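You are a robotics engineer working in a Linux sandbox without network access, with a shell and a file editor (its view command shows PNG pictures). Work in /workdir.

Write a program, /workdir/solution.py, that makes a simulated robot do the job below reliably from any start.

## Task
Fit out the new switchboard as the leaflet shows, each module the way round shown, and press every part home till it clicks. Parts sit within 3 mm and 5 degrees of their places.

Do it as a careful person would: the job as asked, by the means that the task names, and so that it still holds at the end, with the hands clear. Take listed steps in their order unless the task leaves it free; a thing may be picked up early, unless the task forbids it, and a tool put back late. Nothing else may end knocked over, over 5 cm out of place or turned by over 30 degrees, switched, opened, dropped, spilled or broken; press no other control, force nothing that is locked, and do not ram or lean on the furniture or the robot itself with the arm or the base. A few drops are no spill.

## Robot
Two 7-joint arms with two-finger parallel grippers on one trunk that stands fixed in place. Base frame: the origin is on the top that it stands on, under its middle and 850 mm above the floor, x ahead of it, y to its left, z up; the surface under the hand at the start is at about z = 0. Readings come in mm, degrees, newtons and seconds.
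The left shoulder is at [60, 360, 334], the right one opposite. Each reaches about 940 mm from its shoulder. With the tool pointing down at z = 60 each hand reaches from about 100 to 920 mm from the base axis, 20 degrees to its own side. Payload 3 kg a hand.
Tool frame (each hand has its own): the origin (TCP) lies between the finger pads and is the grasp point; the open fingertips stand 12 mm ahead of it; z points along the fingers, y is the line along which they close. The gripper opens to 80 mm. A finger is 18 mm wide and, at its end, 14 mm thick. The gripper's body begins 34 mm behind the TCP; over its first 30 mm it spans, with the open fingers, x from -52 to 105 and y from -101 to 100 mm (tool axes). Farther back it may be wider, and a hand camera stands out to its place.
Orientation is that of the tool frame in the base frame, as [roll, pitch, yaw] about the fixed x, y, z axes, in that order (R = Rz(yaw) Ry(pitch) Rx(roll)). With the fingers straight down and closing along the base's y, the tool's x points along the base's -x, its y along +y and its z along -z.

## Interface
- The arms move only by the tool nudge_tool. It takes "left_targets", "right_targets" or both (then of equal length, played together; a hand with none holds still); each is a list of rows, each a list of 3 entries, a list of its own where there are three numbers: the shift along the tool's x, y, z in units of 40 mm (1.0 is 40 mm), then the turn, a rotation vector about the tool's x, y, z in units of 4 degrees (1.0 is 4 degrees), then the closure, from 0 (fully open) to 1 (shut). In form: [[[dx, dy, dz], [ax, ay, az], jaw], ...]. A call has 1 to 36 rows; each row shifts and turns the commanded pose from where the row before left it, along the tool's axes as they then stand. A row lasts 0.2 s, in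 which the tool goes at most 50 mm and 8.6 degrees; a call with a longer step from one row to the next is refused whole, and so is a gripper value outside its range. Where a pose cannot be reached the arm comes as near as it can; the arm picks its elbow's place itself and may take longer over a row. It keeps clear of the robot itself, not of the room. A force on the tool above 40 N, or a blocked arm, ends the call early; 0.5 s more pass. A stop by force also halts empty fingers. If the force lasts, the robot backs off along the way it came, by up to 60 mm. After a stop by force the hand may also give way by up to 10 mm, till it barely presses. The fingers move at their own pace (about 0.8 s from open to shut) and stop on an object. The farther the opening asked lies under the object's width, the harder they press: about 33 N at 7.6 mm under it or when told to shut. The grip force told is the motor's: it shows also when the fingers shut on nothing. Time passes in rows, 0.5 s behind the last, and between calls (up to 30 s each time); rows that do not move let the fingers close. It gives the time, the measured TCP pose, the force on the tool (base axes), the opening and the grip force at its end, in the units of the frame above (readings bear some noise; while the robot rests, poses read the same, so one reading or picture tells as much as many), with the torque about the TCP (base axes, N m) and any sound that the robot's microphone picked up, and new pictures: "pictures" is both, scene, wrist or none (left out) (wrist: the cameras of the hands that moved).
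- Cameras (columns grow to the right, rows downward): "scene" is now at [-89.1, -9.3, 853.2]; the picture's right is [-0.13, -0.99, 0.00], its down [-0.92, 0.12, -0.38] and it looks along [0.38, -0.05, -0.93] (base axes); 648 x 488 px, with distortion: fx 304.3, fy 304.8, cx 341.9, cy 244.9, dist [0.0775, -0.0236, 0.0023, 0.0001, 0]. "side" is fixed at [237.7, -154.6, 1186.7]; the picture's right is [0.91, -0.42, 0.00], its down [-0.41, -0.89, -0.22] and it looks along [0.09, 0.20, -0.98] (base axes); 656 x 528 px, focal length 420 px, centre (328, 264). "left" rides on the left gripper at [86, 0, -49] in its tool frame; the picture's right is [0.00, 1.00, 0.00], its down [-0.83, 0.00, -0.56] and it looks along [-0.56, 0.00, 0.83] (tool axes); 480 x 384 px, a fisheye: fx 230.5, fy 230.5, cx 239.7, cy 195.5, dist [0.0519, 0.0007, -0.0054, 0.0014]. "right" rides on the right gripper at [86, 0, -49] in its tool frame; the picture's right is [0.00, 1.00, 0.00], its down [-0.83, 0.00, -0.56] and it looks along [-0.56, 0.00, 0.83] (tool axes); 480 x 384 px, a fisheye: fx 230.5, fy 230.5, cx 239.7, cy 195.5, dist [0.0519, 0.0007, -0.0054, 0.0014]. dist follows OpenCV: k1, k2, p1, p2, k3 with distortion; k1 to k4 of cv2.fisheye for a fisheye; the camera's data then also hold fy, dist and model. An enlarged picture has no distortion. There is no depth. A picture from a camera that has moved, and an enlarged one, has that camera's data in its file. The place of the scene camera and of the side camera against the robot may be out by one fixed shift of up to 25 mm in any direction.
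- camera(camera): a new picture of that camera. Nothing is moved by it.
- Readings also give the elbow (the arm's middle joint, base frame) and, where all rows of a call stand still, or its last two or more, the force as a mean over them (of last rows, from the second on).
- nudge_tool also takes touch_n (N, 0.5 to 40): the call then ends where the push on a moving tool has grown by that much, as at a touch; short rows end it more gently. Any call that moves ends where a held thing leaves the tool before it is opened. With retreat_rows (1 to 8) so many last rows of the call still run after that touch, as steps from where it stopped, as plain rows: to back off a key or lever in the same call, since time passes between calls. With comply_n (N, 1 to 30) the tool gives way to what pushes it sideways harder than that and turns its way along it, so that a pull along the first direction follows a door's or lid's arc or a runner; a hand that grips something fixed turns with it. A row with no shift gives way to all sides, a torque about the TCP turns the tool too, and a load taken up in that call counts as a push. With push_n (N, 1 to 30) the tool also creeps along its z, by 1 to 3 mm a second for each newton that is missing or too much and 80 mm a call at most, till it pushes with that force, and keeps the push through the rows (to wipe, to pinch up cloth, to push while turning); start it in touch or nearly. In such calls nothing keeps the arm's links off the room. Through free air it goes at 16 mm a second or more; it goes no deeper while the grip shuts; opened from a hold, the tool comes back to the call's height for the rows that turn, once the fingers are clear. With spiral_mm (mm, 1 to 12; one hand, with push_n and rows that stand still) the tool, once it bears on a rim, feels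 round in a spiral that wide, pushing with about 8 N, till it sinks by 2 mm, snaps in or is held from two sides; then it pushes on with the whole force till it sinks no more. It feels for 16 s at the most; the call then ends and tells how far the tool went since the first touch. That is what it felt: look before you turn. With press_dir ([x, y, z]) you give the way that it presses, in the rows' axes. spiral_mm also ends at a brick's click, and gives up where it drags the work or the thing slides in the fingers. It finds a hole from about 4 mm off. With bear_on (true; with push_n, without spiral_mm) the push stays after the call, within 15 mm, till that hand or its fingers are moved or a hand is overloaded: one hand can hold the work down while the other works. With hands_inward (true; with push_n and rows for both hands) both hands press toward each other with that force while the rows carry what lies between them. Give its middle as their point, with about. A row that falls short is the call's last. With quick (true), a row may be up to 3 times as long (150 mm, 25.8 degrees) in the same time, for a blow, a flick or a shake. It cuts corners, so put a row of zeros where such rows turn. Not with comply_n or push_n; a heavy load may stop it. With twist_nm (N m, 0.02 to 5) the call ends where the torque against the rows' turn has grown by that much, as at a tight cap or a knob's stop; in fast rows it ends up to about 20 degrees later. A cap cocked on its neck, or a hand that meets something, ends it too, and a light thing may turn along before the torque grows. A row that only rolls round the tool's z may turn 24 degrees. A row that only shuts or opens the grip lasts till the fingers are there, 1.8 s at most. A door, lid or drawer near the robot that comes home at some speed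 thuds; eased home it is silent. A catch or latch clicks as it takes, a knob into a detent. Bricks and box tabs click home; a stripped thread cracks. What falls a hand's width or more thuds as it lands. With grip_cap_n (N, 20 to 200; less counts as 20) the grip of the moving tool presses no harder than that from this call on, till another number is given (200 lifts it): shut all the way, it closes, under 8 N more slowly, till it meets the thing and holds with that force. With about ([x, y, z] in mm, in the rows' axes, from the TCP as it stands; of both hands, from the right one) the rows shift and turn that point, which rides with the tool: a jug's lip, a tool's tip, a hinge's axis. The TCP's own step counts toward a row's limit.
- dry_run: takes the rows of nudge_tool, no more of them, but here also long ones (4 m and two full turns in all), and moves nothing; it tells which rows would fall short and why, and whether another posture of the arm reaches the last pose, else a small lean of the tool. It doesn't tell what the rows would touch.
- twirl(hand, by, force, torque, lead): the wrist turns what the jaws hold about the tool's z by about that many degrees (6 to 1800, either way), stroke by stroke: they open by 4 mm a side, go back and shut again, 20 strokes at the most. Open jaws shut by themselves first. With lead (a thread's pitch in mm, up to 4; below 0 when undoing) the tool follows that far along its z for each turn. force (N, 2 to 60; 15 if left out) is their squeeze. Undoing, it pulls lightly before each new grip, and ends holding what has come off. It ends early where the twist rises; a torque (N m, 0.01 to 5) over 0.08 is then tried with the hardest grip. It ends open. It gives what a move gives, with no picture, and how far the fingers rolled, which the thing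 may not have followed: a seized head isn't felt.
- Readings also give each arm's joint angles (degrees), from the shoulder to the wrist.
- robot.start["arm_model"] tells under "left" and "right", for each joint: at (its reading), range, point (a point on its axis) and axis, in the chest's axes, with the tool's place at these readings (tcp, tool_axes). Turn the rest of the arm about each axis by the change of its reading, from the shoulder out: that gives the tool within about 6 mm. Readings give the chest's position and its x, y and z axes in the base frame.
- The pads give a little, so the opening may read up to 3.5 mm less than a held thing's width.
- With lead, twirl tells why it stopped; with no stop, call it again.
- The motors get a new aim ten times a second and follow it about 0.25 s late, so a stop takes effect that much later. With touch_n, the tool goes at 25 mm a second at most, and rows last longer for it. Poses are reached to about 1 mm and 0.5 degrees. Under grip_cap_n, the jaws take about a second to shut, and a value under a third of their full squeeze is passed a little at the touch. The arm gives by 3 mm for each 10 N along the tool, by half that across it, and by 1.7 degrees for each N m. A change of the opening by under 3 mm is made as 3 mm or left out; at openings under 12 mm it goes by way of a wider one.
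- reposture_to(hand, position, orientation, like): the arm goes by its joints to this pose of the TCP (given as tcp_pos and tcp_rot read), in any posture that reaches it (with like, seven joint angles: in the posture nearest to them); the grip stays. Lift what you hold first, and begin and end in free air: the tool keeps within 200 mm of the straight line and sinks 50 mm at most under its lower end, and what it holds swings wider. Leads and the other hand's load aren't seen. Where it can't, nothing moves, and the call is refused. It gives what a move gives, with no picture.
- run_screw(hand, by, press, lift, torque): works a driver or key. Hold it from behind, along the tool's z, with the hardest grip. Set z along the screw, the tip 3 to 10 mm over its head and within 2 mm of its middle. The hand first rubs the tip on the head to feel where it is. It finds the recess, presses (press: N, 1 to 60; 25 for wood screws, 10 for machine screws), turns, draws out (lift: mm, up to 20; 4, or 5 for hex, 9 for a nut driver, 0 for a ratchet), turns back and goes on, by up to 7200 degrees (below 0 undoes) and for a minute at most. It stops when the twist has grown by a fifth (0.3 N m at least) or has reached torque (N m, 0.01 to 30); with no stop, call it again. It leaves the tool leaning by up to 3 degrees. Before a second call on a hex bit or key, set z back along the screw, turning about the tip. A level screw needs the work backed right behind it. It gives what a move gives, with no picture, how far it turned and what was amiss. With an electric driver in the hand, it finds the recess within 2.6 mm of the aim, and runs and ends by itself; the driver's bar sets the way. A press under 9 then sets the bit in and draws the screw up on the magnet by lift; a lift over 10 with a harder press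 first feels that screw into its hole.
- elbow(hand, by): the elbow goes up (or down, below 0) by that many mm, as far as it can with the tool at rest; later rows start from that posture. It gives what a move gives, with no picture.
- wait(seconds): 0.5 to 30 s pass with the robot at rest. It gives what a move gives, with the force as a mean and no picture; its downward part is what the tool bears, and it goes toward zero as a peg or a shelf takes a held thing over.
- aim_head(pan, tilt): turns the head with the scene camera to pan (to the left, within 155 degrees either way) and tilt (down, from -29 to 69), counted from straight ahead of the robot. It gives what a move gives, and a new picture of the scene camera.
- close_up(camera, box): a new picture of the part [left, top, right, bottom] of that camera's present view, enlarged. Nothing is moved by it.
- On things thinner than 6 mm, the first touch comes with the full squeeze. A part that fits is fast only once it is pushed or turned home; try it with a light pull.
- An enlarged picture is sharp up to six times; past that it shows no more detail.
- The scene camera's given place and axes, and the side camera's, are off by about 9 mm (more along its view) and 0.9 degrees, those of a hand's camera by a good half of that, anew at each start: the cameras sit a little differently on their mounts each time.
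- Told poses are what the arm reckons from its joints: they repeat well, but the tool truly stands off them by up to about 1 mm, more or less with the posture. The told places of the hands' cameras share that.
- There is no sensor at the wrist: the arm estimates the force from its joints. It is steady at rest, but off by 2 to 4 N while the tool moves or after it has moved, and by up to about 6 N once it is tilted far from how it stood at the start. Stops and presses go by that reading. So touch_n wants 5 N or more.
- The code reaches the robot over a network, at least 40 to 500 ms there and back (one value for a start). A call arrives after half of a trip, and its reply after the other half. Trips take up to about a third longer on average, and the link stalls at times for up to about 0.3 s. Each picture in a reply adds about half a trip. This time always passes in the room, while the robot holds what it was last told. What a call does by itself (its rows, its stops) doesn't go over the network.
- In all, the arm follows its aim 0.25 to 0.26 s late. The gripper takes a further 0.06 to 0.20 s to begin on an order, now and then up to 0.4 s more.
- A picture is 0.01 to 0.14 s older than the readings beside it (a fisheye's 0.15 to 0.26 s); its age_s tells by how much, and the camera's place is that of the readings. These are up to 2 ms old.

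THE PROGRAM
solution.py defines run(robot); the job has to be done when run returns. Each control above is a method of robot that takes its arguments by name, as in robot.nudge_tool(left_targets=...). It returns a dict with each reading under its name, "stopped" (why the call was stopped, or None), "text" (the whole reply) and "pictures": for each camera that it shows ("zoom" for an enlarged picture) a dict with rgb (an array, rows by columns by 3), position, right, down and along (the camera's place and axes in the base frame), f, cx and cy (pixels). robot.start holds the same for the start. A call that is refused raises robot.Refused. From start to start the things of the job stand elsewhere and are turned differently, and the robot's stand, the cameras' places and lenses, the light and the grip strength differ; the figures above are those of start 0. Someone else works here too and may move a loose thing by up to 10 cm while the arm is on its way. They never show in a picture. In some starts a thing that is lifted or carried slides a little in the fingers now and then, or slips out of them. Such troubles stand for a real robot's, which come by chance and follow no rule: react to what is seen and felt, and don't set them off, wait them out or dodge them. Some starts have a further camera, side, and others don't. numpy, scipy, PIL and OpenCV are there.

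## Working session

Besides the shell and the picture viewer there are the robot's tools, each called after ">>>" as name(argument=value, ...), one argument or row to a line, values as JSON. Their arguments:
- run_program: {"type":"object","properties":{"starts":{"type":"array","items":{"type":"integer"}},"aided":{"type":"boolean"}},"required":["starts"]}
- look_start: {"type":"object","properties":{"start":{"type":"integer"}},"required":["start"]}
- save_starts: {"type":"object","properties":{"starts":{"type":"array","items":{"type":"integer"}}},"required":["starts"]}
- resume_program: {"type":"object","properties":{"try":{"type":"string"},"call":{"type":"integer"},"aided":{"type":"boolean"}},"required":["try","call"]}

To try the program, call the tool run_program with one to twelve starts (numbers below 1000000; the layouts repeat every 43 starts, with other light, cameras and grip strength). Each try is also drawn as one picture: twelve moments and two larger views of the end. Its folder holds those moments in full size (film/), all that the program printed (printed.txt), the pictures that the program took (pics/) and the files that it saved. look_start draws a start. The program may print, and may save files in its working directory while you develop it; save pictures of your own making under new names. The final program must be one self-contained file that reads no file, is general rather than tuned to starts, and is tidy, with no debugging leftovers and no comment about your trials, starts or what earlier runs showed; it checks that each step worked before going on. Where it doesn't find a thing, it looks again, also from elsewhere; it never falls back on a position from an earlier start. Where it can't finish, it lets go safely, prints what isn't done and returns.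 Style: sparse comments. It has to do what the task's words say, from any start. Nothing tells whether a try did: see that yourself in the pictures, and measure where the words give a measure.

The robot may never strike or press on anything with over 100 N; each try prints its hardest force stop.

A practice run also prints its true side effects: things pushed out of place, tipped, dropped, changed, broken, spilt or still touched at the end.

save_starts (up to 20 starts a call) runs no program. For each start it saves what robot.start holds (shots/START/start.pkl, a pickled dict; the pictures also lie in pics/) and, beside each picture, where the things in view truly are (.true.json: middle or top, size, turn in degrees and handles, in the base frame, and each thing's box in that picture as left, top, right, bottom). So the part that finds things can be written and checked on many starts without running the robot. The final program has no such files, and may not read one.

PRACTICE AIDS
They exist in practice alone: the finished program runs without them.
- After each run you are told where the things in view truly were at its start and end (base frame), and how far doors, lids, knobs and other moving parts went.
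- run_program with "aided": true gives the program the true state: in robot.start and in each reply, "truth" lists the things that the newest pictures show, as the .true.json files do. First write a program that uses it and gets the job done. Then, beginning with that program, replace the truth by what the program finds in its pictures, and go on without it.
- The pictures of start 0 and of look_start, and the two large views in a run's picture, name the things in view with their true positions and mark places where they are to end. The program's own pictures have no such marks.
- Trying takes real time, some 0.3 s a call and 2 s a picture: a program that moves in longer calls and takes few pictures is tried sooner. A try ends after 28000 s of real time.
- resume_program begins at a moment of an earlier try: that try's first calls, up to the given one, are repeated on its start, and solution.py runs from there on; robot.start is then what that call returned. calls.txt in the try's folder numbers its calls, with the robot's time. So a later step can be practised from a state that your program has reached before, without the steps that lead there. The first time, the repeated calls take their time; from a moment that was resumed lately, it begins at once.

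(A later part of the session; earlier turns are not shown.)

View /workdir/v/a.png

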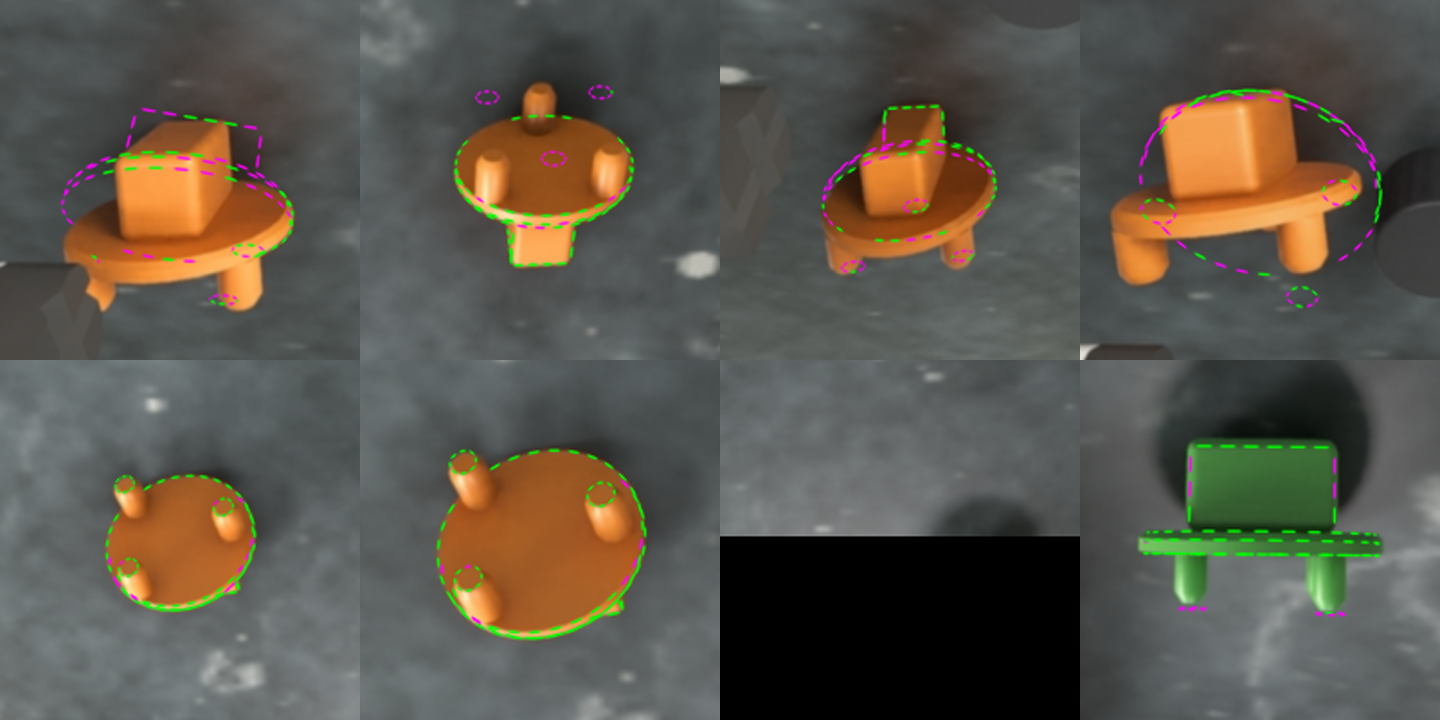

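```bash
cd /workdir && ls && wc -l src/*.py && cat src/a_head.py src/b_shapes.py
```

```text
__pycache__
ba.py
ba2.py
ba3.py
build.sh
cal0.py
dbg.py
dev.py
e1.py
e10.py
e11.py
e2.py
e3.py
e4.py
e5.py
e6.py
e7.py
e8.py
e9.py
ed1.py
ed2.py
ed3.py
ed4.py
ed5.py
ed6.py
ed7.py
ed8.py
ed9.py
geo0.py
k1.npy
kin.py
knobs.pk
lg.py
lib0.py
m2.py
mont.py
mounts.pk
o1.txt
o2.txt
p10.py
p11.py
p30.py
p31.py
pics
runs
shots
sm.py
solution.py
src
src_bak027
src_bak033
start0
sub.py
t10.py
t11.py
t12.py
t13.py
t14.py
t15.py
t16.py
t17.py
t18.py
t19.py
t2.py
t20.py
t21.py
t22.py
t23.py
t24.py
t25.py
t26.py
t3.py
t30.py
t31.py
t32.py
t33.py
t34.py
t35.py
t4.py
t40.py
t41.py
t42.py
t43.py
t44.py
t45.py
t46.py
t5.py
t6.py
t7.py
t8.py
t9.py
t_plan.py
truth.py
v
vis0.py
   75 src/a_head.py
  216 src/b_shapes.py
  259 src/c_vision.py
  340 src/d_motion.py
  562 src/e_job.py
  321 src/e_job_old.py
 1773 total
"""Fit out the modular switchboard: modules, cover plate, fan knob, safety caps.

Lengths are in mm, angles in degrees, poses are 4 x 4 matrices in the base frame.
"""
from dataclasses import dataclass

import cv2
import numpy as np
from scipy.optimize import least_squares
from scipy.spatial.distance import cdist
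from scipy.spatial.transform import Rotation


# ---------------------------------------------------------------- poses

def turn(axes, angles):
    return Rotation.from_euler(axes, angles, degrees=True).as_matrix()


def pose(position=(0, 0, 0), rotation=np.eye(3)):
    matrix = np.eye(4)
    matrix[:3, :3], matrix[:3, 3] = rotation, position
    return matrix


def flat(x, y, z, yaw=0.0):
    return pose((x, y, z), turn('z', yaw))


def pointing_down(position, yaw, lean=0.0):
    """A tool pose with the camera's side toward yaw; lean raises that side."""
    return pose(position, turn('ZXY', [yaw, 180, lean]))


def shifted(matrix, by):
    return pose(matrix[:3, 3] + by, matrix[:3, :3])


def twisted(matrix, twist):
    """The pose shifted and turned along its own axes."""
    return matrix @ pose(twist[:3], Rotation.from_rotvec(twist[3:], degrees=True).as_matrix())


def twist_between(first, second):
    step = np.linalg.inv(first) @ second
    return np.r_[step[:3, 3], Rotation.from_matrix(step[:3, :3]).as_rotvec(degrees=True)]


def apply(matrix, points):
    return np.asarray(points, float) @ matrix[:3, :3].T + matrix[:3, 3]


def yaw_of(matrix):
    return np.degrees(np.arctan2(matrix[1, 0], matrix[0, 0]))


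def lean_of(tool):
    return np.degrees(np.arcsin(tool[2, 0]))


def tilt_of(matrix):
    return np.degrees(np.arccos(np.clip(matrix[2, 2], -1, 1)))


def wrap(angle, period=360):
    return (angle + period / 2) % period - period / 2


def norm(vectors):
    return np.linalg.norm(vectors, axis=-1)


def apart(first, second):
    return norm(first[:2, 3] - second[:2, 3])


# ---------------------------------------------------------------- the parts, each in its own frame

def path(*corners, piece=5):
    """A polyline cut into short pieces."""
    pieces = []
    for start, end in zip(corners, corners[1:]):
        points = np.linspace(start, end, int(np.ceil(norm(np.subtract(end, start)) / piece)) + 1)
        pieces += zip(points, points[1:])
    return pieces


def rectangle(width, length, z, x=0, y=0, piece=5):
    corners = [(x + a * width / 2, y + b * length / 2, z) for a, b in ((1, 1), (-1, 1), (-1, -1), (1, -1), (1, 1))]
    return path(*corners, piece=piece)


def circle(diameter, z, x=0, y=0):
    angles = np.linspace(0, 2 * np.pi, max(8, int(diameter * 0.8)), endpoint=False)
    out = np.c_[np.cos(angles), np.sin(angles), 0 * angles] * diameter / 2
    along = np.c_[-out[:, 1], out[:, 0], 0 * angles] * angles[1] * 0.4
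    return list(zip(out + (x, y, z) - along, out + (x, y, z) + along))


def uprights(width, length, low, high):
    return [piece for a in (-1, 1) for b in (-1, 1)
            for piece in path((a * width / 2, b * length / 2, low), (a * width / 2, b * length / 2, high))]


def block(width, length, low, high, x=0, y=0):
    return (x - width / 2, y - length / 2, low), (x + width / 2, y + length / 2, high)


def drum(diameter, low, high):
    return [block(diameter * np.cos(a), diameter * np.sin(a), low, high) for a in np.radians([15, 35, 55, 75])]


def unblocked(points, eye, blockers):
    """Which of the points the eye sees past these placed blocks."""
    free = np.ones(len(points), bool)
    for place, blocks in blockers:
        back = np.linalg.inv(place)
        start = apply(back, points)[:, None]
        way = apply(back, eye) - start + 1e-9
        low, high = (blocks[:, 0] - start) / way, (blocks[:, 1] - start) / way
        enters, leaves = np.minimum(low, high).max(-1), np.maximum(low, high).min(-1)
        free &= ~(np.maximum(enters, 0) < np.minimum(leaves, 1)).any(1)
    return free


class Shape:
    """Edges to be seen, solid blocks and spots of known colour; the origin is on the ground under the middle."""

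    def __init__(self, edges, blocks, spots, lookalikes=(0,), attitude=np.eye(4)):
        self.makings, self.lookalikes, self.attitude = (edges, blocks, spots), lookalikes, attitude
        self.edges, self.blocks = apply(attitude, edges), np.array(blocks, float)
        places, colours = apply(attitude, [place for place, _ in spots]), np.array([colour for _, colour in spots], float)
        self.spots, self.colours = places[self.is_bare(places)], colours[self.is_bare(places)]
        self.radius, self.top = norm(self.edges).max(), self.edges[..., 2].max()

    def is_bare(self, points):
        return unblocked(points + (0, 0, 1.9), (0, 0, 1e6), [(self.attitude, self.blocks + [[-0.3], [0.3]])])

    def solid(self, place):
        return place @ self.attitude, self.blocks + [[0.15], [-0.15]]

    def tipped(self, yaw, tilt):
        """The shape turned by yaw, then tipped over toward x."""
        rotation = turn('YZ', [tilt, yaw])
        x, _, z = (self.edges.reshape(-1, 3) @ rotation.T).T
        return Shape(*self.makings, (0, 180), pose((-(x.min() + x.max()) / 2, 0, -z.min()), rotation))


WHITE, GREY, BLACK, HOLE = (210, 208, 206), (178, 183, 196), (70, 71, 76), (52, 51, 51)
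BLUE, RED, GREEN, ORANGE = (96, 138, 195), (198, 58, 45), (90, 166, 82), (222, 133, 58)
SLATE, YELLOW, CREAM, BODY = (93, 92, 96), (205, 175, 63), (180, 168, 145), (58, 60, 63)
FACE, QUARTERS = 33, (0, 90, 180, 270)


def module(width, colour, edges=(), blocks=(), spots=(), lookalikes=QUARTERS):
    body = width - 2.4, 39.8
    edges = [*rectangle(width, 44, FACE), *rectangle(width, 44, 24), *uprights(width, 44, 24, FACE),
             *rectangle(*body, 3), *uprights(*body, 3, 23), *edges]
    rim = [((x * (width / 2 - 4), y * 19.7, FACE), colour) for x in (-1, 1) for y in (-1, 1)]
    return Shape(edges, [block(width, 44, 24, FACE), block(*body, 1.5, 24), *blocks], [*rim, *spots], lookalikes)


def bare_module(width, colour, edges=(), blocks=()):
    """A module as it shows from its sides and from below."""
    body, foot = (width - 2.4, 39.8), (width - 7.4, 34.8)
    edges = [*rectangle(width, 44, FACE), *rectangle(width, 44, 24), *uprights(width, 44, 24, FACE),
             *rectangle(*body, 4), *uprights(*body, 4, 23), *rectangle(*foot, 0), *edges]
    sides = [(-1, -0.6), (-1, 0), (-1, 0.6), (-0.5, 1), (0, 1), (0.5, 1), (-0.5, -1), (0.5, -1), (1, -0.6), (1, 0.6)]
    spots = [*(((x * width / 2, y * 22, 28.5), colour) for x, y in sides),
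             *(((x * body[0] / 2, y * body[1] / 2, z), BODY) for x, y in sides for z in (9, 18)),
             *(((x * foot[0] / 3, y * foot[1] / 3, 0), BODY) for x, y in sides)]
    return Shape(edges, [block(width, 44, 24, FACE), block(*body, 4, 24), block(*foot, 0, 4), *blocks], spots)


def rocker(colour):
    def sloped(points):
        return np.add(points, np.array(points)[..., 1:2] * [0, 0, 0.077] + [0, 0, 35.55])

    edges = [*sloped(rectangle(16.8, 35.3, 0) + rectangle(11, 5.5, 0.2, y=-12.7)), *rectangle(16.8, 35.3, FACE)]
    spots = [*((sloped((x, y, 0.2)), colour) for x in (-3, 3) for y in (0, 12.7)),
             *((sloped((x, -12.7, 0.2)), WHITE) for x in (-2, 2))]
    return module(21.7, WHITE, edges, [block(16.8, 35.3, FACE, 34.2), block(16.8, 5, FACE, 36.5, y=15.1)], spots, (0, 180))


def holed(colour, holes, edges=(), blocks=()):
    """A wide module with round marks; what the marks' quarter turns would cover is plain."""
    centres = np.array([(x, y, FACE) for _, x, y in holes])
    plain = [point for angle in QUARTERS[1:] for point in centres @ turn('z', angle) if norm(centres - point).min() > 6.5]
    spots = [*((point, HOLE) for point, (size, _, _) in zip(centres, holes) if size > 2.5),
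             *((point, colour) for point in plain)]
    rims = [piece for size, x, y in holes for piece in circle(size, FACE, x, y)]
    return module(44.2, colour, [*rims, *edges], blocks, spots)


def cap(colour):
    edges = [*circle(39.9, 9), *circle(39.9, 11), *circle(38.1, 12.3), *rectangle(13.5, 22.6, 26.2, piece=4),
             *rectangle(13.6, 23.9, 12.3, piece=4), *uprights(14, 23.1, 13.3, 25.2)]
    spots = [*(((0, y, 26.2), colour) for y in (-7, 0, 7)), *(((x, 0, 12.3), colour) for x in (-14, 14))]
    return Shape(edges, [*drum(39.9, 9, 11), *drum(38.1, 11, 12.3), block(13.5, 22.6, 12.3, 26.2)], spots)


def bare_cap(colour, pins):
    """A cap with its pins, as it shows from any side."""
    edges, blocks, spots = cap(colour).makings
    edges = [*edges, *(piece for x, y in pins for piece in circle(5, 0, x, y))]
    blocks = [*blocks, *(block(5, 5, 0.3, 9, x, y) for x, y in pins)]
    return Shape(edges, blocks, [*spots, *(((x, y, 9), colour) for x in (-5, 5) for y in (-3, 3))])


def bare_knob(lying):
    """The knob on its side shows its flanks, and on its head its bore."""
    edges = circle(23.5, 16) + circle(25.8, 0) + circle(6.4, 0)
    if lying:
        edges += [piece for side in (1, -1) for piece in path((0, side * 12.9, 0), (0, side * 11.75, 16), piece=3)]
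    spots = [*(((-12.3, y, z), BLACK) for y in (-3, 3) for z in (4, 12)), *(((x, 0, 0), BLACK) for x in (-8, 8))]
    return Shape(edges, drum(23.5, 0, 16), spots)


def case():
    edges = rectangle(222, 152, 36, piece=10) + path((-10.4, 56.8, 36), (10.4, 56.8, 36), (0, 71.2, 36), (-10.4, 56.8, 36))
    for y, walls in ((32, (-67.5, -45, -22.5, 0, 22.5, 67.5)), (-32, (-67.5, -22.5, 0, 22.5, 67.5))):
        for left, right in zip(walls, walls[1:]):
            edges += rectangle(right - left - 2.2, 41, 36, (left + right) / 2, y, piece=7)
    spots = [*(((x, 61, 36), YELLOW) for x in (-2, 0, 2)),
             *(((x, y, 36), SLATE) for x, y in ((0, -61), (-30, 61), (30, 61), (0, 0)))]
    return Shape(edges, [block(222, 152, 0, 36)], spots, (0, 180))


def cover():
    edges = rectangle(222.1, 151.3, 7.45, piece=10) + rectangle(221.6, 151.9, 1.1, piece=10)
    edges += [piece for z in (0, 8) for y in (32.05, -32.05) for piece in rectangle(136.1, 46.2, z, y=y, piece=8)]
    blocks = [block(221.6, 17.9, 0, 7.45), *(block(221.6, 20.5, 0, 7.45, y=side * 65.4) for side in (1, -1)),
              *(block(42.8, 151.3, 0, 7.45, x=side * 89.45) for side in (1, -1)), block(140, 17.9, 0, 8),
              *(block(140, 2, 0, 8, y=side * 56.15) for side in (1, -1)),
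              *(block(2, 114, 0, 8, x=side * 69.05) for side in (1, -1))]
    return Shape(edges, blocks, [((x, y, 8), CREAM) for x in (-85, -40, 40, 85) for y in (-65, 0, 65)])


COVER = 'cover plate'
SHAPES = {
    'case': case(),
    COVER: cover(),
    'black rocker': rocker(BLACK),
    'blue bell push': rocker(BLUE),
    'red lamp rocker': rocker(RED),
    'blank module': module(21.7, WHITE, spots=[((0, y, FACE), WHITE) for y in (-12, -6, 0, 6, 12)], lookalikes=(0,)),
    'fan regulator': holed(WHITE, [(1.5 + 0.68 * i, *turn('z', -60 * i)[:2, 1] * 17.3) for i in range(5)],
                           circle(4, 42.4), drum(6, FACE, 42.3)),
    'white outlet': holed(WHITE, [(5.9, 0, 11.3), (5.9, -9.5, -10.7), (5.9, 9.5, -10.7), (4.2, -8.4, -0.9), (4.2, 8.4, -0.9)]),
    'grey outlet': holed(GREY, [(8.3, 0, 14.4), (8.3, -12.7, -11.1), (8.3, 12.7, -11.1)]),
    'knob': Shape(circle(23.5, 16) + circle(25.8, 0.2), drum(23.5, 0, 16),
                  [((x, y, 16), BLACK) for x in (-5, 5) for y in (-5, 5)]),
    'green cap': cap(GREEN),
    'orange cap': cap(ORANGE),
}

SMALL_PARTS = [kind for kind in SHAPES if kind not in ('case', COVER)]
COUNTER, TRAY_FLOOR, COVER_REST, CASE_TOP = 0, 4, 16, 36


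def module_rests(yaw, width, tilts=(25, 55, 87, 120, 154)):
    return [(yaw, tilt, 35, width) if tilt < 135 else (yaw, tilt, 6, width - 3) for tilt in tilts]


# How a fallen part may lie or lean: its yaw and tilt, and the height on its axis and the width at which it is gripped.
NARROW_RESTS = bare_module(21.7, WHITE), module_rests(0, 44) + module_rests(90, 21.7, (25, 55, 87, 120, 180))
WIDE_RESTS = module_rests(0, 44, (25, 55, 87, 120, 154, 180))
CAP_RESTS = [(yaw, tilt, 10.5, 39.9) for yaw, tilt in ((0, 40), (90, 40), (270, 40), (0, 131), (90, 119), (0, 180))]
RESTS = {
    **dict.fromkeys(['black rocker', 'blue bell push', 'red lamp rocker', 'blank module'], NARROW_RESTS),
    'fan regulator': (bare_module(44.2, WHITE, circle(5, 42.4), drum(6, FACE, 42.3)), WIDE_RESTS[:-1]),
    'white outlet': (bare_module(44.2, WHITE), WIDE_RESTS),
    'grey outlet': (bare_module(44.2, GREY), WIDE_RESTS),
    'knob': (bare_knob(True), [(0, 94, 10, 25), (0, 180, 0, 25)]),
    'green cap': (bare_cap(GREEN, [(0, 11.3), (-9.5, -10.7), (9.5, -10.7)]), CAP_RESTS),
    'orange cap': (bare_cap(ORANGE, [(0, 14.4), (-12.7, -11.1), (12.7, -11.1)]), CAP_RESTS),
}
FALLEN = {f'fallen {kind} ({number})': (kind, *rest) for kind, (_, rests) in RESTS.items() for number, rest in enumerate(rests)}
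SHAPES.update({name: RESTS[kind][0].tipped(yaw, tilt) for name, (kind, yaw, tilt, _, _) in FALLEN.items()})


def joined(parts, lookalikes=(0,)):
    """Parts at places that differ by quarter turns, as one shape."""
    parts = [(SHAPES[kind], place) for kind, place in parts]
    return Shape(np.vstack([apply(place, shape.edges) for shape, place in parts]),
                 np.vstack([np.sort(apply(place, shape.blocks), axis=1) for shape, place in parts]),
                 [spot for shape, place in parts for spot in zip(apply(place, shape.spots), shape.colours)], lookalikes)


def assembly(parts):
    return joined([('case', np.eye(4)), *parts], (0, 180))
```

```bash
cd /workdir && cat src/c_vision.py
```

```text
# ---------------------------------------------------------------- vision

FAIR, CLEAR, GOOD = 0.33, 0.43, 0.5


class View:
    """An enlarged (pinhole) picture of a hand camera, with what is known to block its sight."""

    def __init__(self, picture, told, mount, blockers):
        self.told, self.camera = told, twisted(told, mount)
        self.focal, self.middle = picture['f'], np.array([picture['cx'], picture['cy']])
        self.image = cv2.GaussianBlur(np.asarray(picture['rgb'], np.float32), (0, 0), 0.8)
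        self.size = np.array(self.image.shape[1::-1])
        self.blockers, self.maps = blockers, {}

    def project(self, points, camera=None):
        local = apply(np.linalg.inv(self.camera if camera is None else camera), points)
        return local[..., :2] / np.maximum(local[..., 2:], 1) * self.focal + self.middle

    def sample(self, pixels):
        return cv2.remap(self.image, pixels.astype(np.float32), None, cv2.INTER_LINEAR,
                         borderMode=cv2.BORDER_REPLICATE)

    def shows(self, points, blockers=()):
        pixels = self.project(points)
        inside = ((pixels > 3) & (pixels < self.size - 4)).all(-1)
        return inside & unblocked(points, self.camera[:3, 3], [*self.blockers, *blockers])

    def edge_maps(self, z, corner, size, cell):
        """Seen from straight above at a level: how clearly an edge runs in each of eight directions."""
        key = z, *corner, *size, cell
        if key not in self.maps:
            fine = int(np.ceil(cell / 0.9))
            x, y = np.meshgrid(*(corner[i] + np.arange(size[i] * fine) * cell / fine for i in (0, 1)))
            pixels = self.project(np.dstack([x, y, np.full_like(x, z)]))
            above = cv2.GaussianBlur(self.sample(pixels), (0, 0), 0.8)
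            inside = ((pixels > 2) & (pixels < self.size - 3)).all(-1)
            dx, dy = (cv2.Sobel(above, cv2.CV_32F, *order) / 4 for order in ((1, 0), (0, 1)))
            floor = 4 + 0.06 * above.mean(-1)
            maps = []
            for angle in np.arange(8) * np.pi / 8:
                across, along = (norm(dx * np.float32(np.cos(a)) + dy * np.float32(np.sin(a)))
                                 for a in (angle + np.pi / 2, angle))
                clear = np.maximum(across - 2 * along, 0)
                clear = np.where(inside, clear / (clear + floor), np.float32(0.2))
                maps.append(cv2.dilate(clear, np.ones((fine + 1 | 1,) * 2))[::fine, ::fine].copy())
            self.maps[key] = maps
        return self.maps[key]


class Contour:
    """The picture's edges that run beside each visible piece of a shape's outline."""

    def __init__(self, view, shape, place, reach, blockers=()):
        blockers = [shape.solid(place), *blockers]
        ends = apply(place, shape.edges)
        pixels = view.project(ends)
        along = pixels[:, 1] - pixels[:, 0]
        self.shown = (view.shows(ends[:, 0], blockers) & view.shows(ends[:, 1], blockers)
                      & (norm(along) > 1.5))
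        self.view, self.count = view, int(self.shown.sum())
        if not self.count:
            return
        pixels, along = pixels[self.shown], along[self.shown]
        self.points = shape.edges[self.shown].mean(1)
        self.normals = along[:, ::-1] * [1, -1] / norm(along)[:, None]
        self.pixels = view.project(apply(place, self.points))
        self.scale = view.focal / apply(np.linalg.inv(view.camera) @ place, self.points)[:, 2]
        span = int(reach * self.scale.max()) + 4
        steps = np.arange(-span, span + 1)
        line = self.pixels[:, None] + steps[:, None] * self.normals[:, None]
        profile = np.mean([view.sample(line + t * along[:, None]) for t in np.linspace(-0.4, 0.4, 7)], 0)
        slope = norm(profile[:, 2:] - profile[:, :-2])
        before, here, after = slope[:, :-2], slope[:, 1:-1], slope[:, 2:]
        peak = (here >= before) & (here > after)
        floor = 2.5 + 0.04 * profile[:, 2:-2].mean(-1)
        self.offsets = steps[2:-2] + peak * 0.5 * (before - after) / np.minimum(before - 2 * here + after, -1e-6)
        self.weights = peak * here ** 2 / (here ** 2 + floor ** 2)

    def moves(self, place, camera=None):
        """How far, in pixels, each piece lies from where the picture was read."""
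        return ((self.view.project(apply(place, self.points), camera) - self.pixels) * self.normals).sum(-1)

    def nearest(self, moves, width):
        """Offset and weight of the edge that suits each piece best."""
        spread = np.maximum(width * self.scale, 0.7)[:, None]
        weights = self.weights * np.exp(-0.5 * ((self.offsets - moves[:, None]) / spread) ** 2)
        best = np.arange(self.count), weights.argmax(1)
        return self.offsets[best], weights[best]

    def slopes(self, place):
        return np.array([self.moves(twisted(place, 0.01 * axis)) for axis in np.eye(6)]).T / 0.01

    def best_twist(self, place, spans, step):
        """Tries a grid of twists within the spans."""
        slopes = self.slopes(place)
        effect = np.percentile(np.abs(slopes) / self.scale[:, None], 90, axis=0)
        counts = np.floor(np.asarray(spans) * effect / step + 0.5).astype(int)
        twists = np.stack(np.meshgrid(*[np.linspace(-s, s, 2 * n + 1) if n else [0]
                                        for s, n in zip(spans, counts)]), -1).reshape(-1, 6)
        width = self.offsets.shape[1]
        spread = np.maximum(0.7 * step * self.scale, 1)[:, None, None]
        lags = np.arange(width)[:, None] - np.arange(width)
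        table = (self.weights[:, None] * np.exp(-0.5 * (lags / spread) ** 2)).max(-1)
        index = np.clip(np.rint(twists @ slopes.T).astype(int) + width // 2, 0, width - 1)
        scores = table[np.arange(self.count), index].mean(1)
        scores -= 0.01 * norm(twists / np.maximum(spans, 1e-6))
        return twists[scores.argmax()]


def fit(view, shape, place, spans, slack, blockers=()):
    """Lays a shape's edges on the picture's: searched within spans, then settled with slack to each axis.

    Gives the pose and, for each visible piece of edge, how well the picture bears it out (0 to 1).
    """
    reach = max(spans[:3]) * 1.3 + np.radians(max(spans[3:])) * shape.radius + 1
    contour = Contour(view, shape, place, reach, blockers)
    if contour.count < 8:
        return place, np.zeros(1)
    step = max(0.5, max(spans[:3]) / 8, 1 / contour.scale.mean())
    place = twisted(place, contour.best_twist(place, spans, step))
    stiffness = 1 / np.maximum(slack, 1e-4) ** 2
    total = np.zeros(6)
    for width in (step, 0.5, 0.3):
        contour = Contour(view, shape, place, 3 * width, blockers)
        if contour.count < 8:
            return place, np.zeros(1)
        slopes, twist = contour.slopes(place), np.zeros(6)
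        for _ in range(6):
            offsets, weights = contour.nearest(slopes @ twist, width)
            weighed = slopes.T * weights / np.maximum(0.5 * contour.scale, 1) ** 2
            twist = np.linalg.solve(weighed @ slopes + np.diag(stiffness), weighed @ offsets - stiffness * total)
        place, total = twisted(place, twist), total + twist
    return place, contour.nearest(contour.moves(place), 0.45)[1] ** 2


def fit_freely(view, shape, place, span, tilt=0):
    """Fits a thing at any distance near its place, and at a tilt of up to about so many degrees."""
    ray, fits = place[:3, 3] - view.camera[:3, 3], []
    tilts = [[0, 3, 4, tilt, 0, 0], [3, 0, 4, 0, tilt, 0]] if tilt else []
    for farther in range(-21, 22, 7):
        fitted = shifted(place, farther * ray / norm(ray))
        for spans in [span, span, 0, 0, 0, 2], *tilts, [3, 3, 4, 0, 0, 1], [1, 1, 1, 0, 0, 0]:
            fitted, borne = fit(view, shape, fitted, spans, [99, 99, 9, 2 + tilt, 2 + tilt, 9])
        fits.append((fitted, borne))
    return max(fits, key=lambda fitted: fitted[1].mean())


def colour_misfit(view, shape, place):
    spots = apply(place, shape.spots)
    shown = view.shows(spots, [shape.solid(place)])
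    if shown.sum() < len(spots) / 2:
        return 9.0
    seen, wanted = np.log(view.sample(view.project(spots[shown])[None])[0] + 15), np.log(shape.colours[shown] + 15)
    lighter = (seen - wanted).mean(1)
    tint = norm(seen - wanted - lighter[:, None]) / (0.15 + 0.35 * norm(wanted - wanted.mean(1, keepdims=True)))
    shade = (lighter - np.clip(np.median(lighter), -0.35, 0.25)) / 0.45
    misfit = np.minimum(tint ** 2 + np.minimum(shade ** 2, 4), 9)
    return max(misfit[(wanted == colour).all(1)].mean() for colour in wanted)


def likely_places(view, shape, level, window, count):
    """The best matches of a shape's upper edges, at any yaw, in a window (x, y, half width) of the counter."""
    middles, ways = shape.edges.mean(1), shape.edges[:, 1] - shape.edges[:, 0]
    upper = (np.abs(ways[:, 2]) < 0.75 * norm(ways)) & shape.is_bare(middles)
    middles, ways = middles[upper], ways[upper]
    cell, rim = (1.5, 27) if shape.radius < 70 else (3, 47)
    size = int(2 * window[2] / cell)
    corner = np.subtract(window[:2], window[2] + rim * cell)
    maps = [view.edge_maps(2 * round(z / 2), corner, (size + 2 * rim,) * 2, cell) for z in level + middles[:, 2]]
    yaws = np.linspace(0, 360, 48 if shape.radius < 70 else 144, endpoint=False)
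    scores = np.zeros((len(yaws), size, size), np.float32)
    for score, yaw in zip(scores, yaws):
        shifts = np.rint(middles @ turn('z', yaw).T / cell).astype(int) + rim
        directions = np.rint((np.degrees(np.arctan2(ways[:, 1], ways[:, 0])) + yaw) / 22.5).astype(int) % 8
        for clearness, (x, y, _), direction in zip(maps, shifts, directions):
            score += clearness[direction][y:y + size, x:x + size]
    best, places = scores.max(0) / len(middles), []
    while len(places) < count and best.max() > 0.3:
        y, x = np.unravel_index(best.argmax(), best.shape)
        places.append(flat(*corner + (np.array([x, y]) + rim) * cell, level, yaws[scores[:, y, x].argmax()]))
        cv2.circle(best, (int(x), int(y)), 8, 0, -1)
    return places


@dataclass(eq=False)
class Sighting:
    kind: str
    place: np.ndarray
    support: float
    evidence: float


def weigh(view, kind, place, borne):
    misfit = colour_misfit(view, SHAPES[kind], place)
    return Sighting(kind, place, borne.mean() - 0.06 * misfit, (borne - 0.4).sum() - 4 * misfit)


def is_over(case, place):
    return (np.abs(apply(np.linalg.inv(case), place[:3, 3])[:2]) < (111, 76)).all()


def fit_fallen(view, shape, place):
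    """Fits a part that touches the level of its place, at about its shape's tilt."""
    level = place[2, 3]
    for spans in [7, 3, 0, 0, 0, 8], [6, 1, 0, 0, 16, 0], [1, 5, 0, 12, 0, 0], [3, 1, 0, 0, 6, 4]:
        place, _ = fit(view, shape, place, spans, [9, 9, 0.5, 3, 6, 9])
        ray = place[:3, 3] - view.camera[:3, 3]
        place = shifted(place, ray / ray[2] * (level - apply(place, shape.edges)[..., 2].min()))
        if colour_misfit(view, shape, place) > 3.5 or tilt_of(place) > 22:
            return place, np.zeros(1)
    return fit(view, shape, place, [1, 1, 0, 0, 0, 0], [9, 9, 0.5, 2, 2, 3])


def fit_upright(view, shape, place):
    swing = 0 if shape is SHAPES['knob'] else np.degrees(5 / shape.radius)
    return fit(view, shape, place, [2.5, 2.5, 0, 0, 0, swing], [9, 9, 0, 0, 0, swing])


def small_sightings(view, kind, window, case, levels):
    """Where a small part may be, each in the likeliest of its lookalike turns."""
    shape, method = SHAPES[kind], fit_fallen if kind in FALLEN else fit_upright
    for level in levels:
        for place in likely_places(view, shape, level, window, 7 if window[2] > 50 else 4):
            if is_over(case, place) == (level == CASE_TOP):
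                fits = [method(view, shape, place @ flat(0, 0, 0, angle)) for angle in shape.lookalikes]
                yield max((weigh(view, kind, *fitted) for fitted in fits), key=lambda sighting: sighting.evidence)


def shows_through(view, board, case, part):
    """Whether edges of the board are seen where the part would hide them."""
    case, _ = fit(view, board, case, [2, 2, 0, 0, 0, 0], [3, 3, 0, 0, 0, 1])
    contour = Contour(view, board, case, 1)
    if not contour.count:
        return False
    hidden = ~unblocked(apply(case, contour.points), view.camera[:3, 3], [SHAPES[part.kind].solid(part.place)])
    borne = contour.nearest(contour.moves(case), 0.45)[1][hidden] ** 2
    return len(borne) > 3 and borne.mean() > 0.35


def cover_sightings(view, window):
    """Where the cover may lie, level or askew."""
    for place in likely_places(view, SHAPES[COVER], COVER_REST, window, 2):
        yield weigh(view, COVER, *fit_freely(view, SHAPES[COVER], place, 4, 7))


def recognise(view, kinds, window, case, levels):
    """The parts of these kinds that are in a window of the counter."""
    sightings = [sighting for kind in kinds for sighting in
                 (cover_sightings(view, window) if kind == COVER else small_sightings(view, kind, window, case, levels))]
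    kept = []
    for sighting in sorted(sightings, key=lambda sighting: -sighting.evidence):
        gap = 100 if sighting.kind == COVER else 20
        least = GOOD if sighting.kind in FALLEN else FAIR
        if sighting.support > least and all(apart(sighting.place, other.place) > gap for other in kept):
            kept.append(sighting)
    return kept
```

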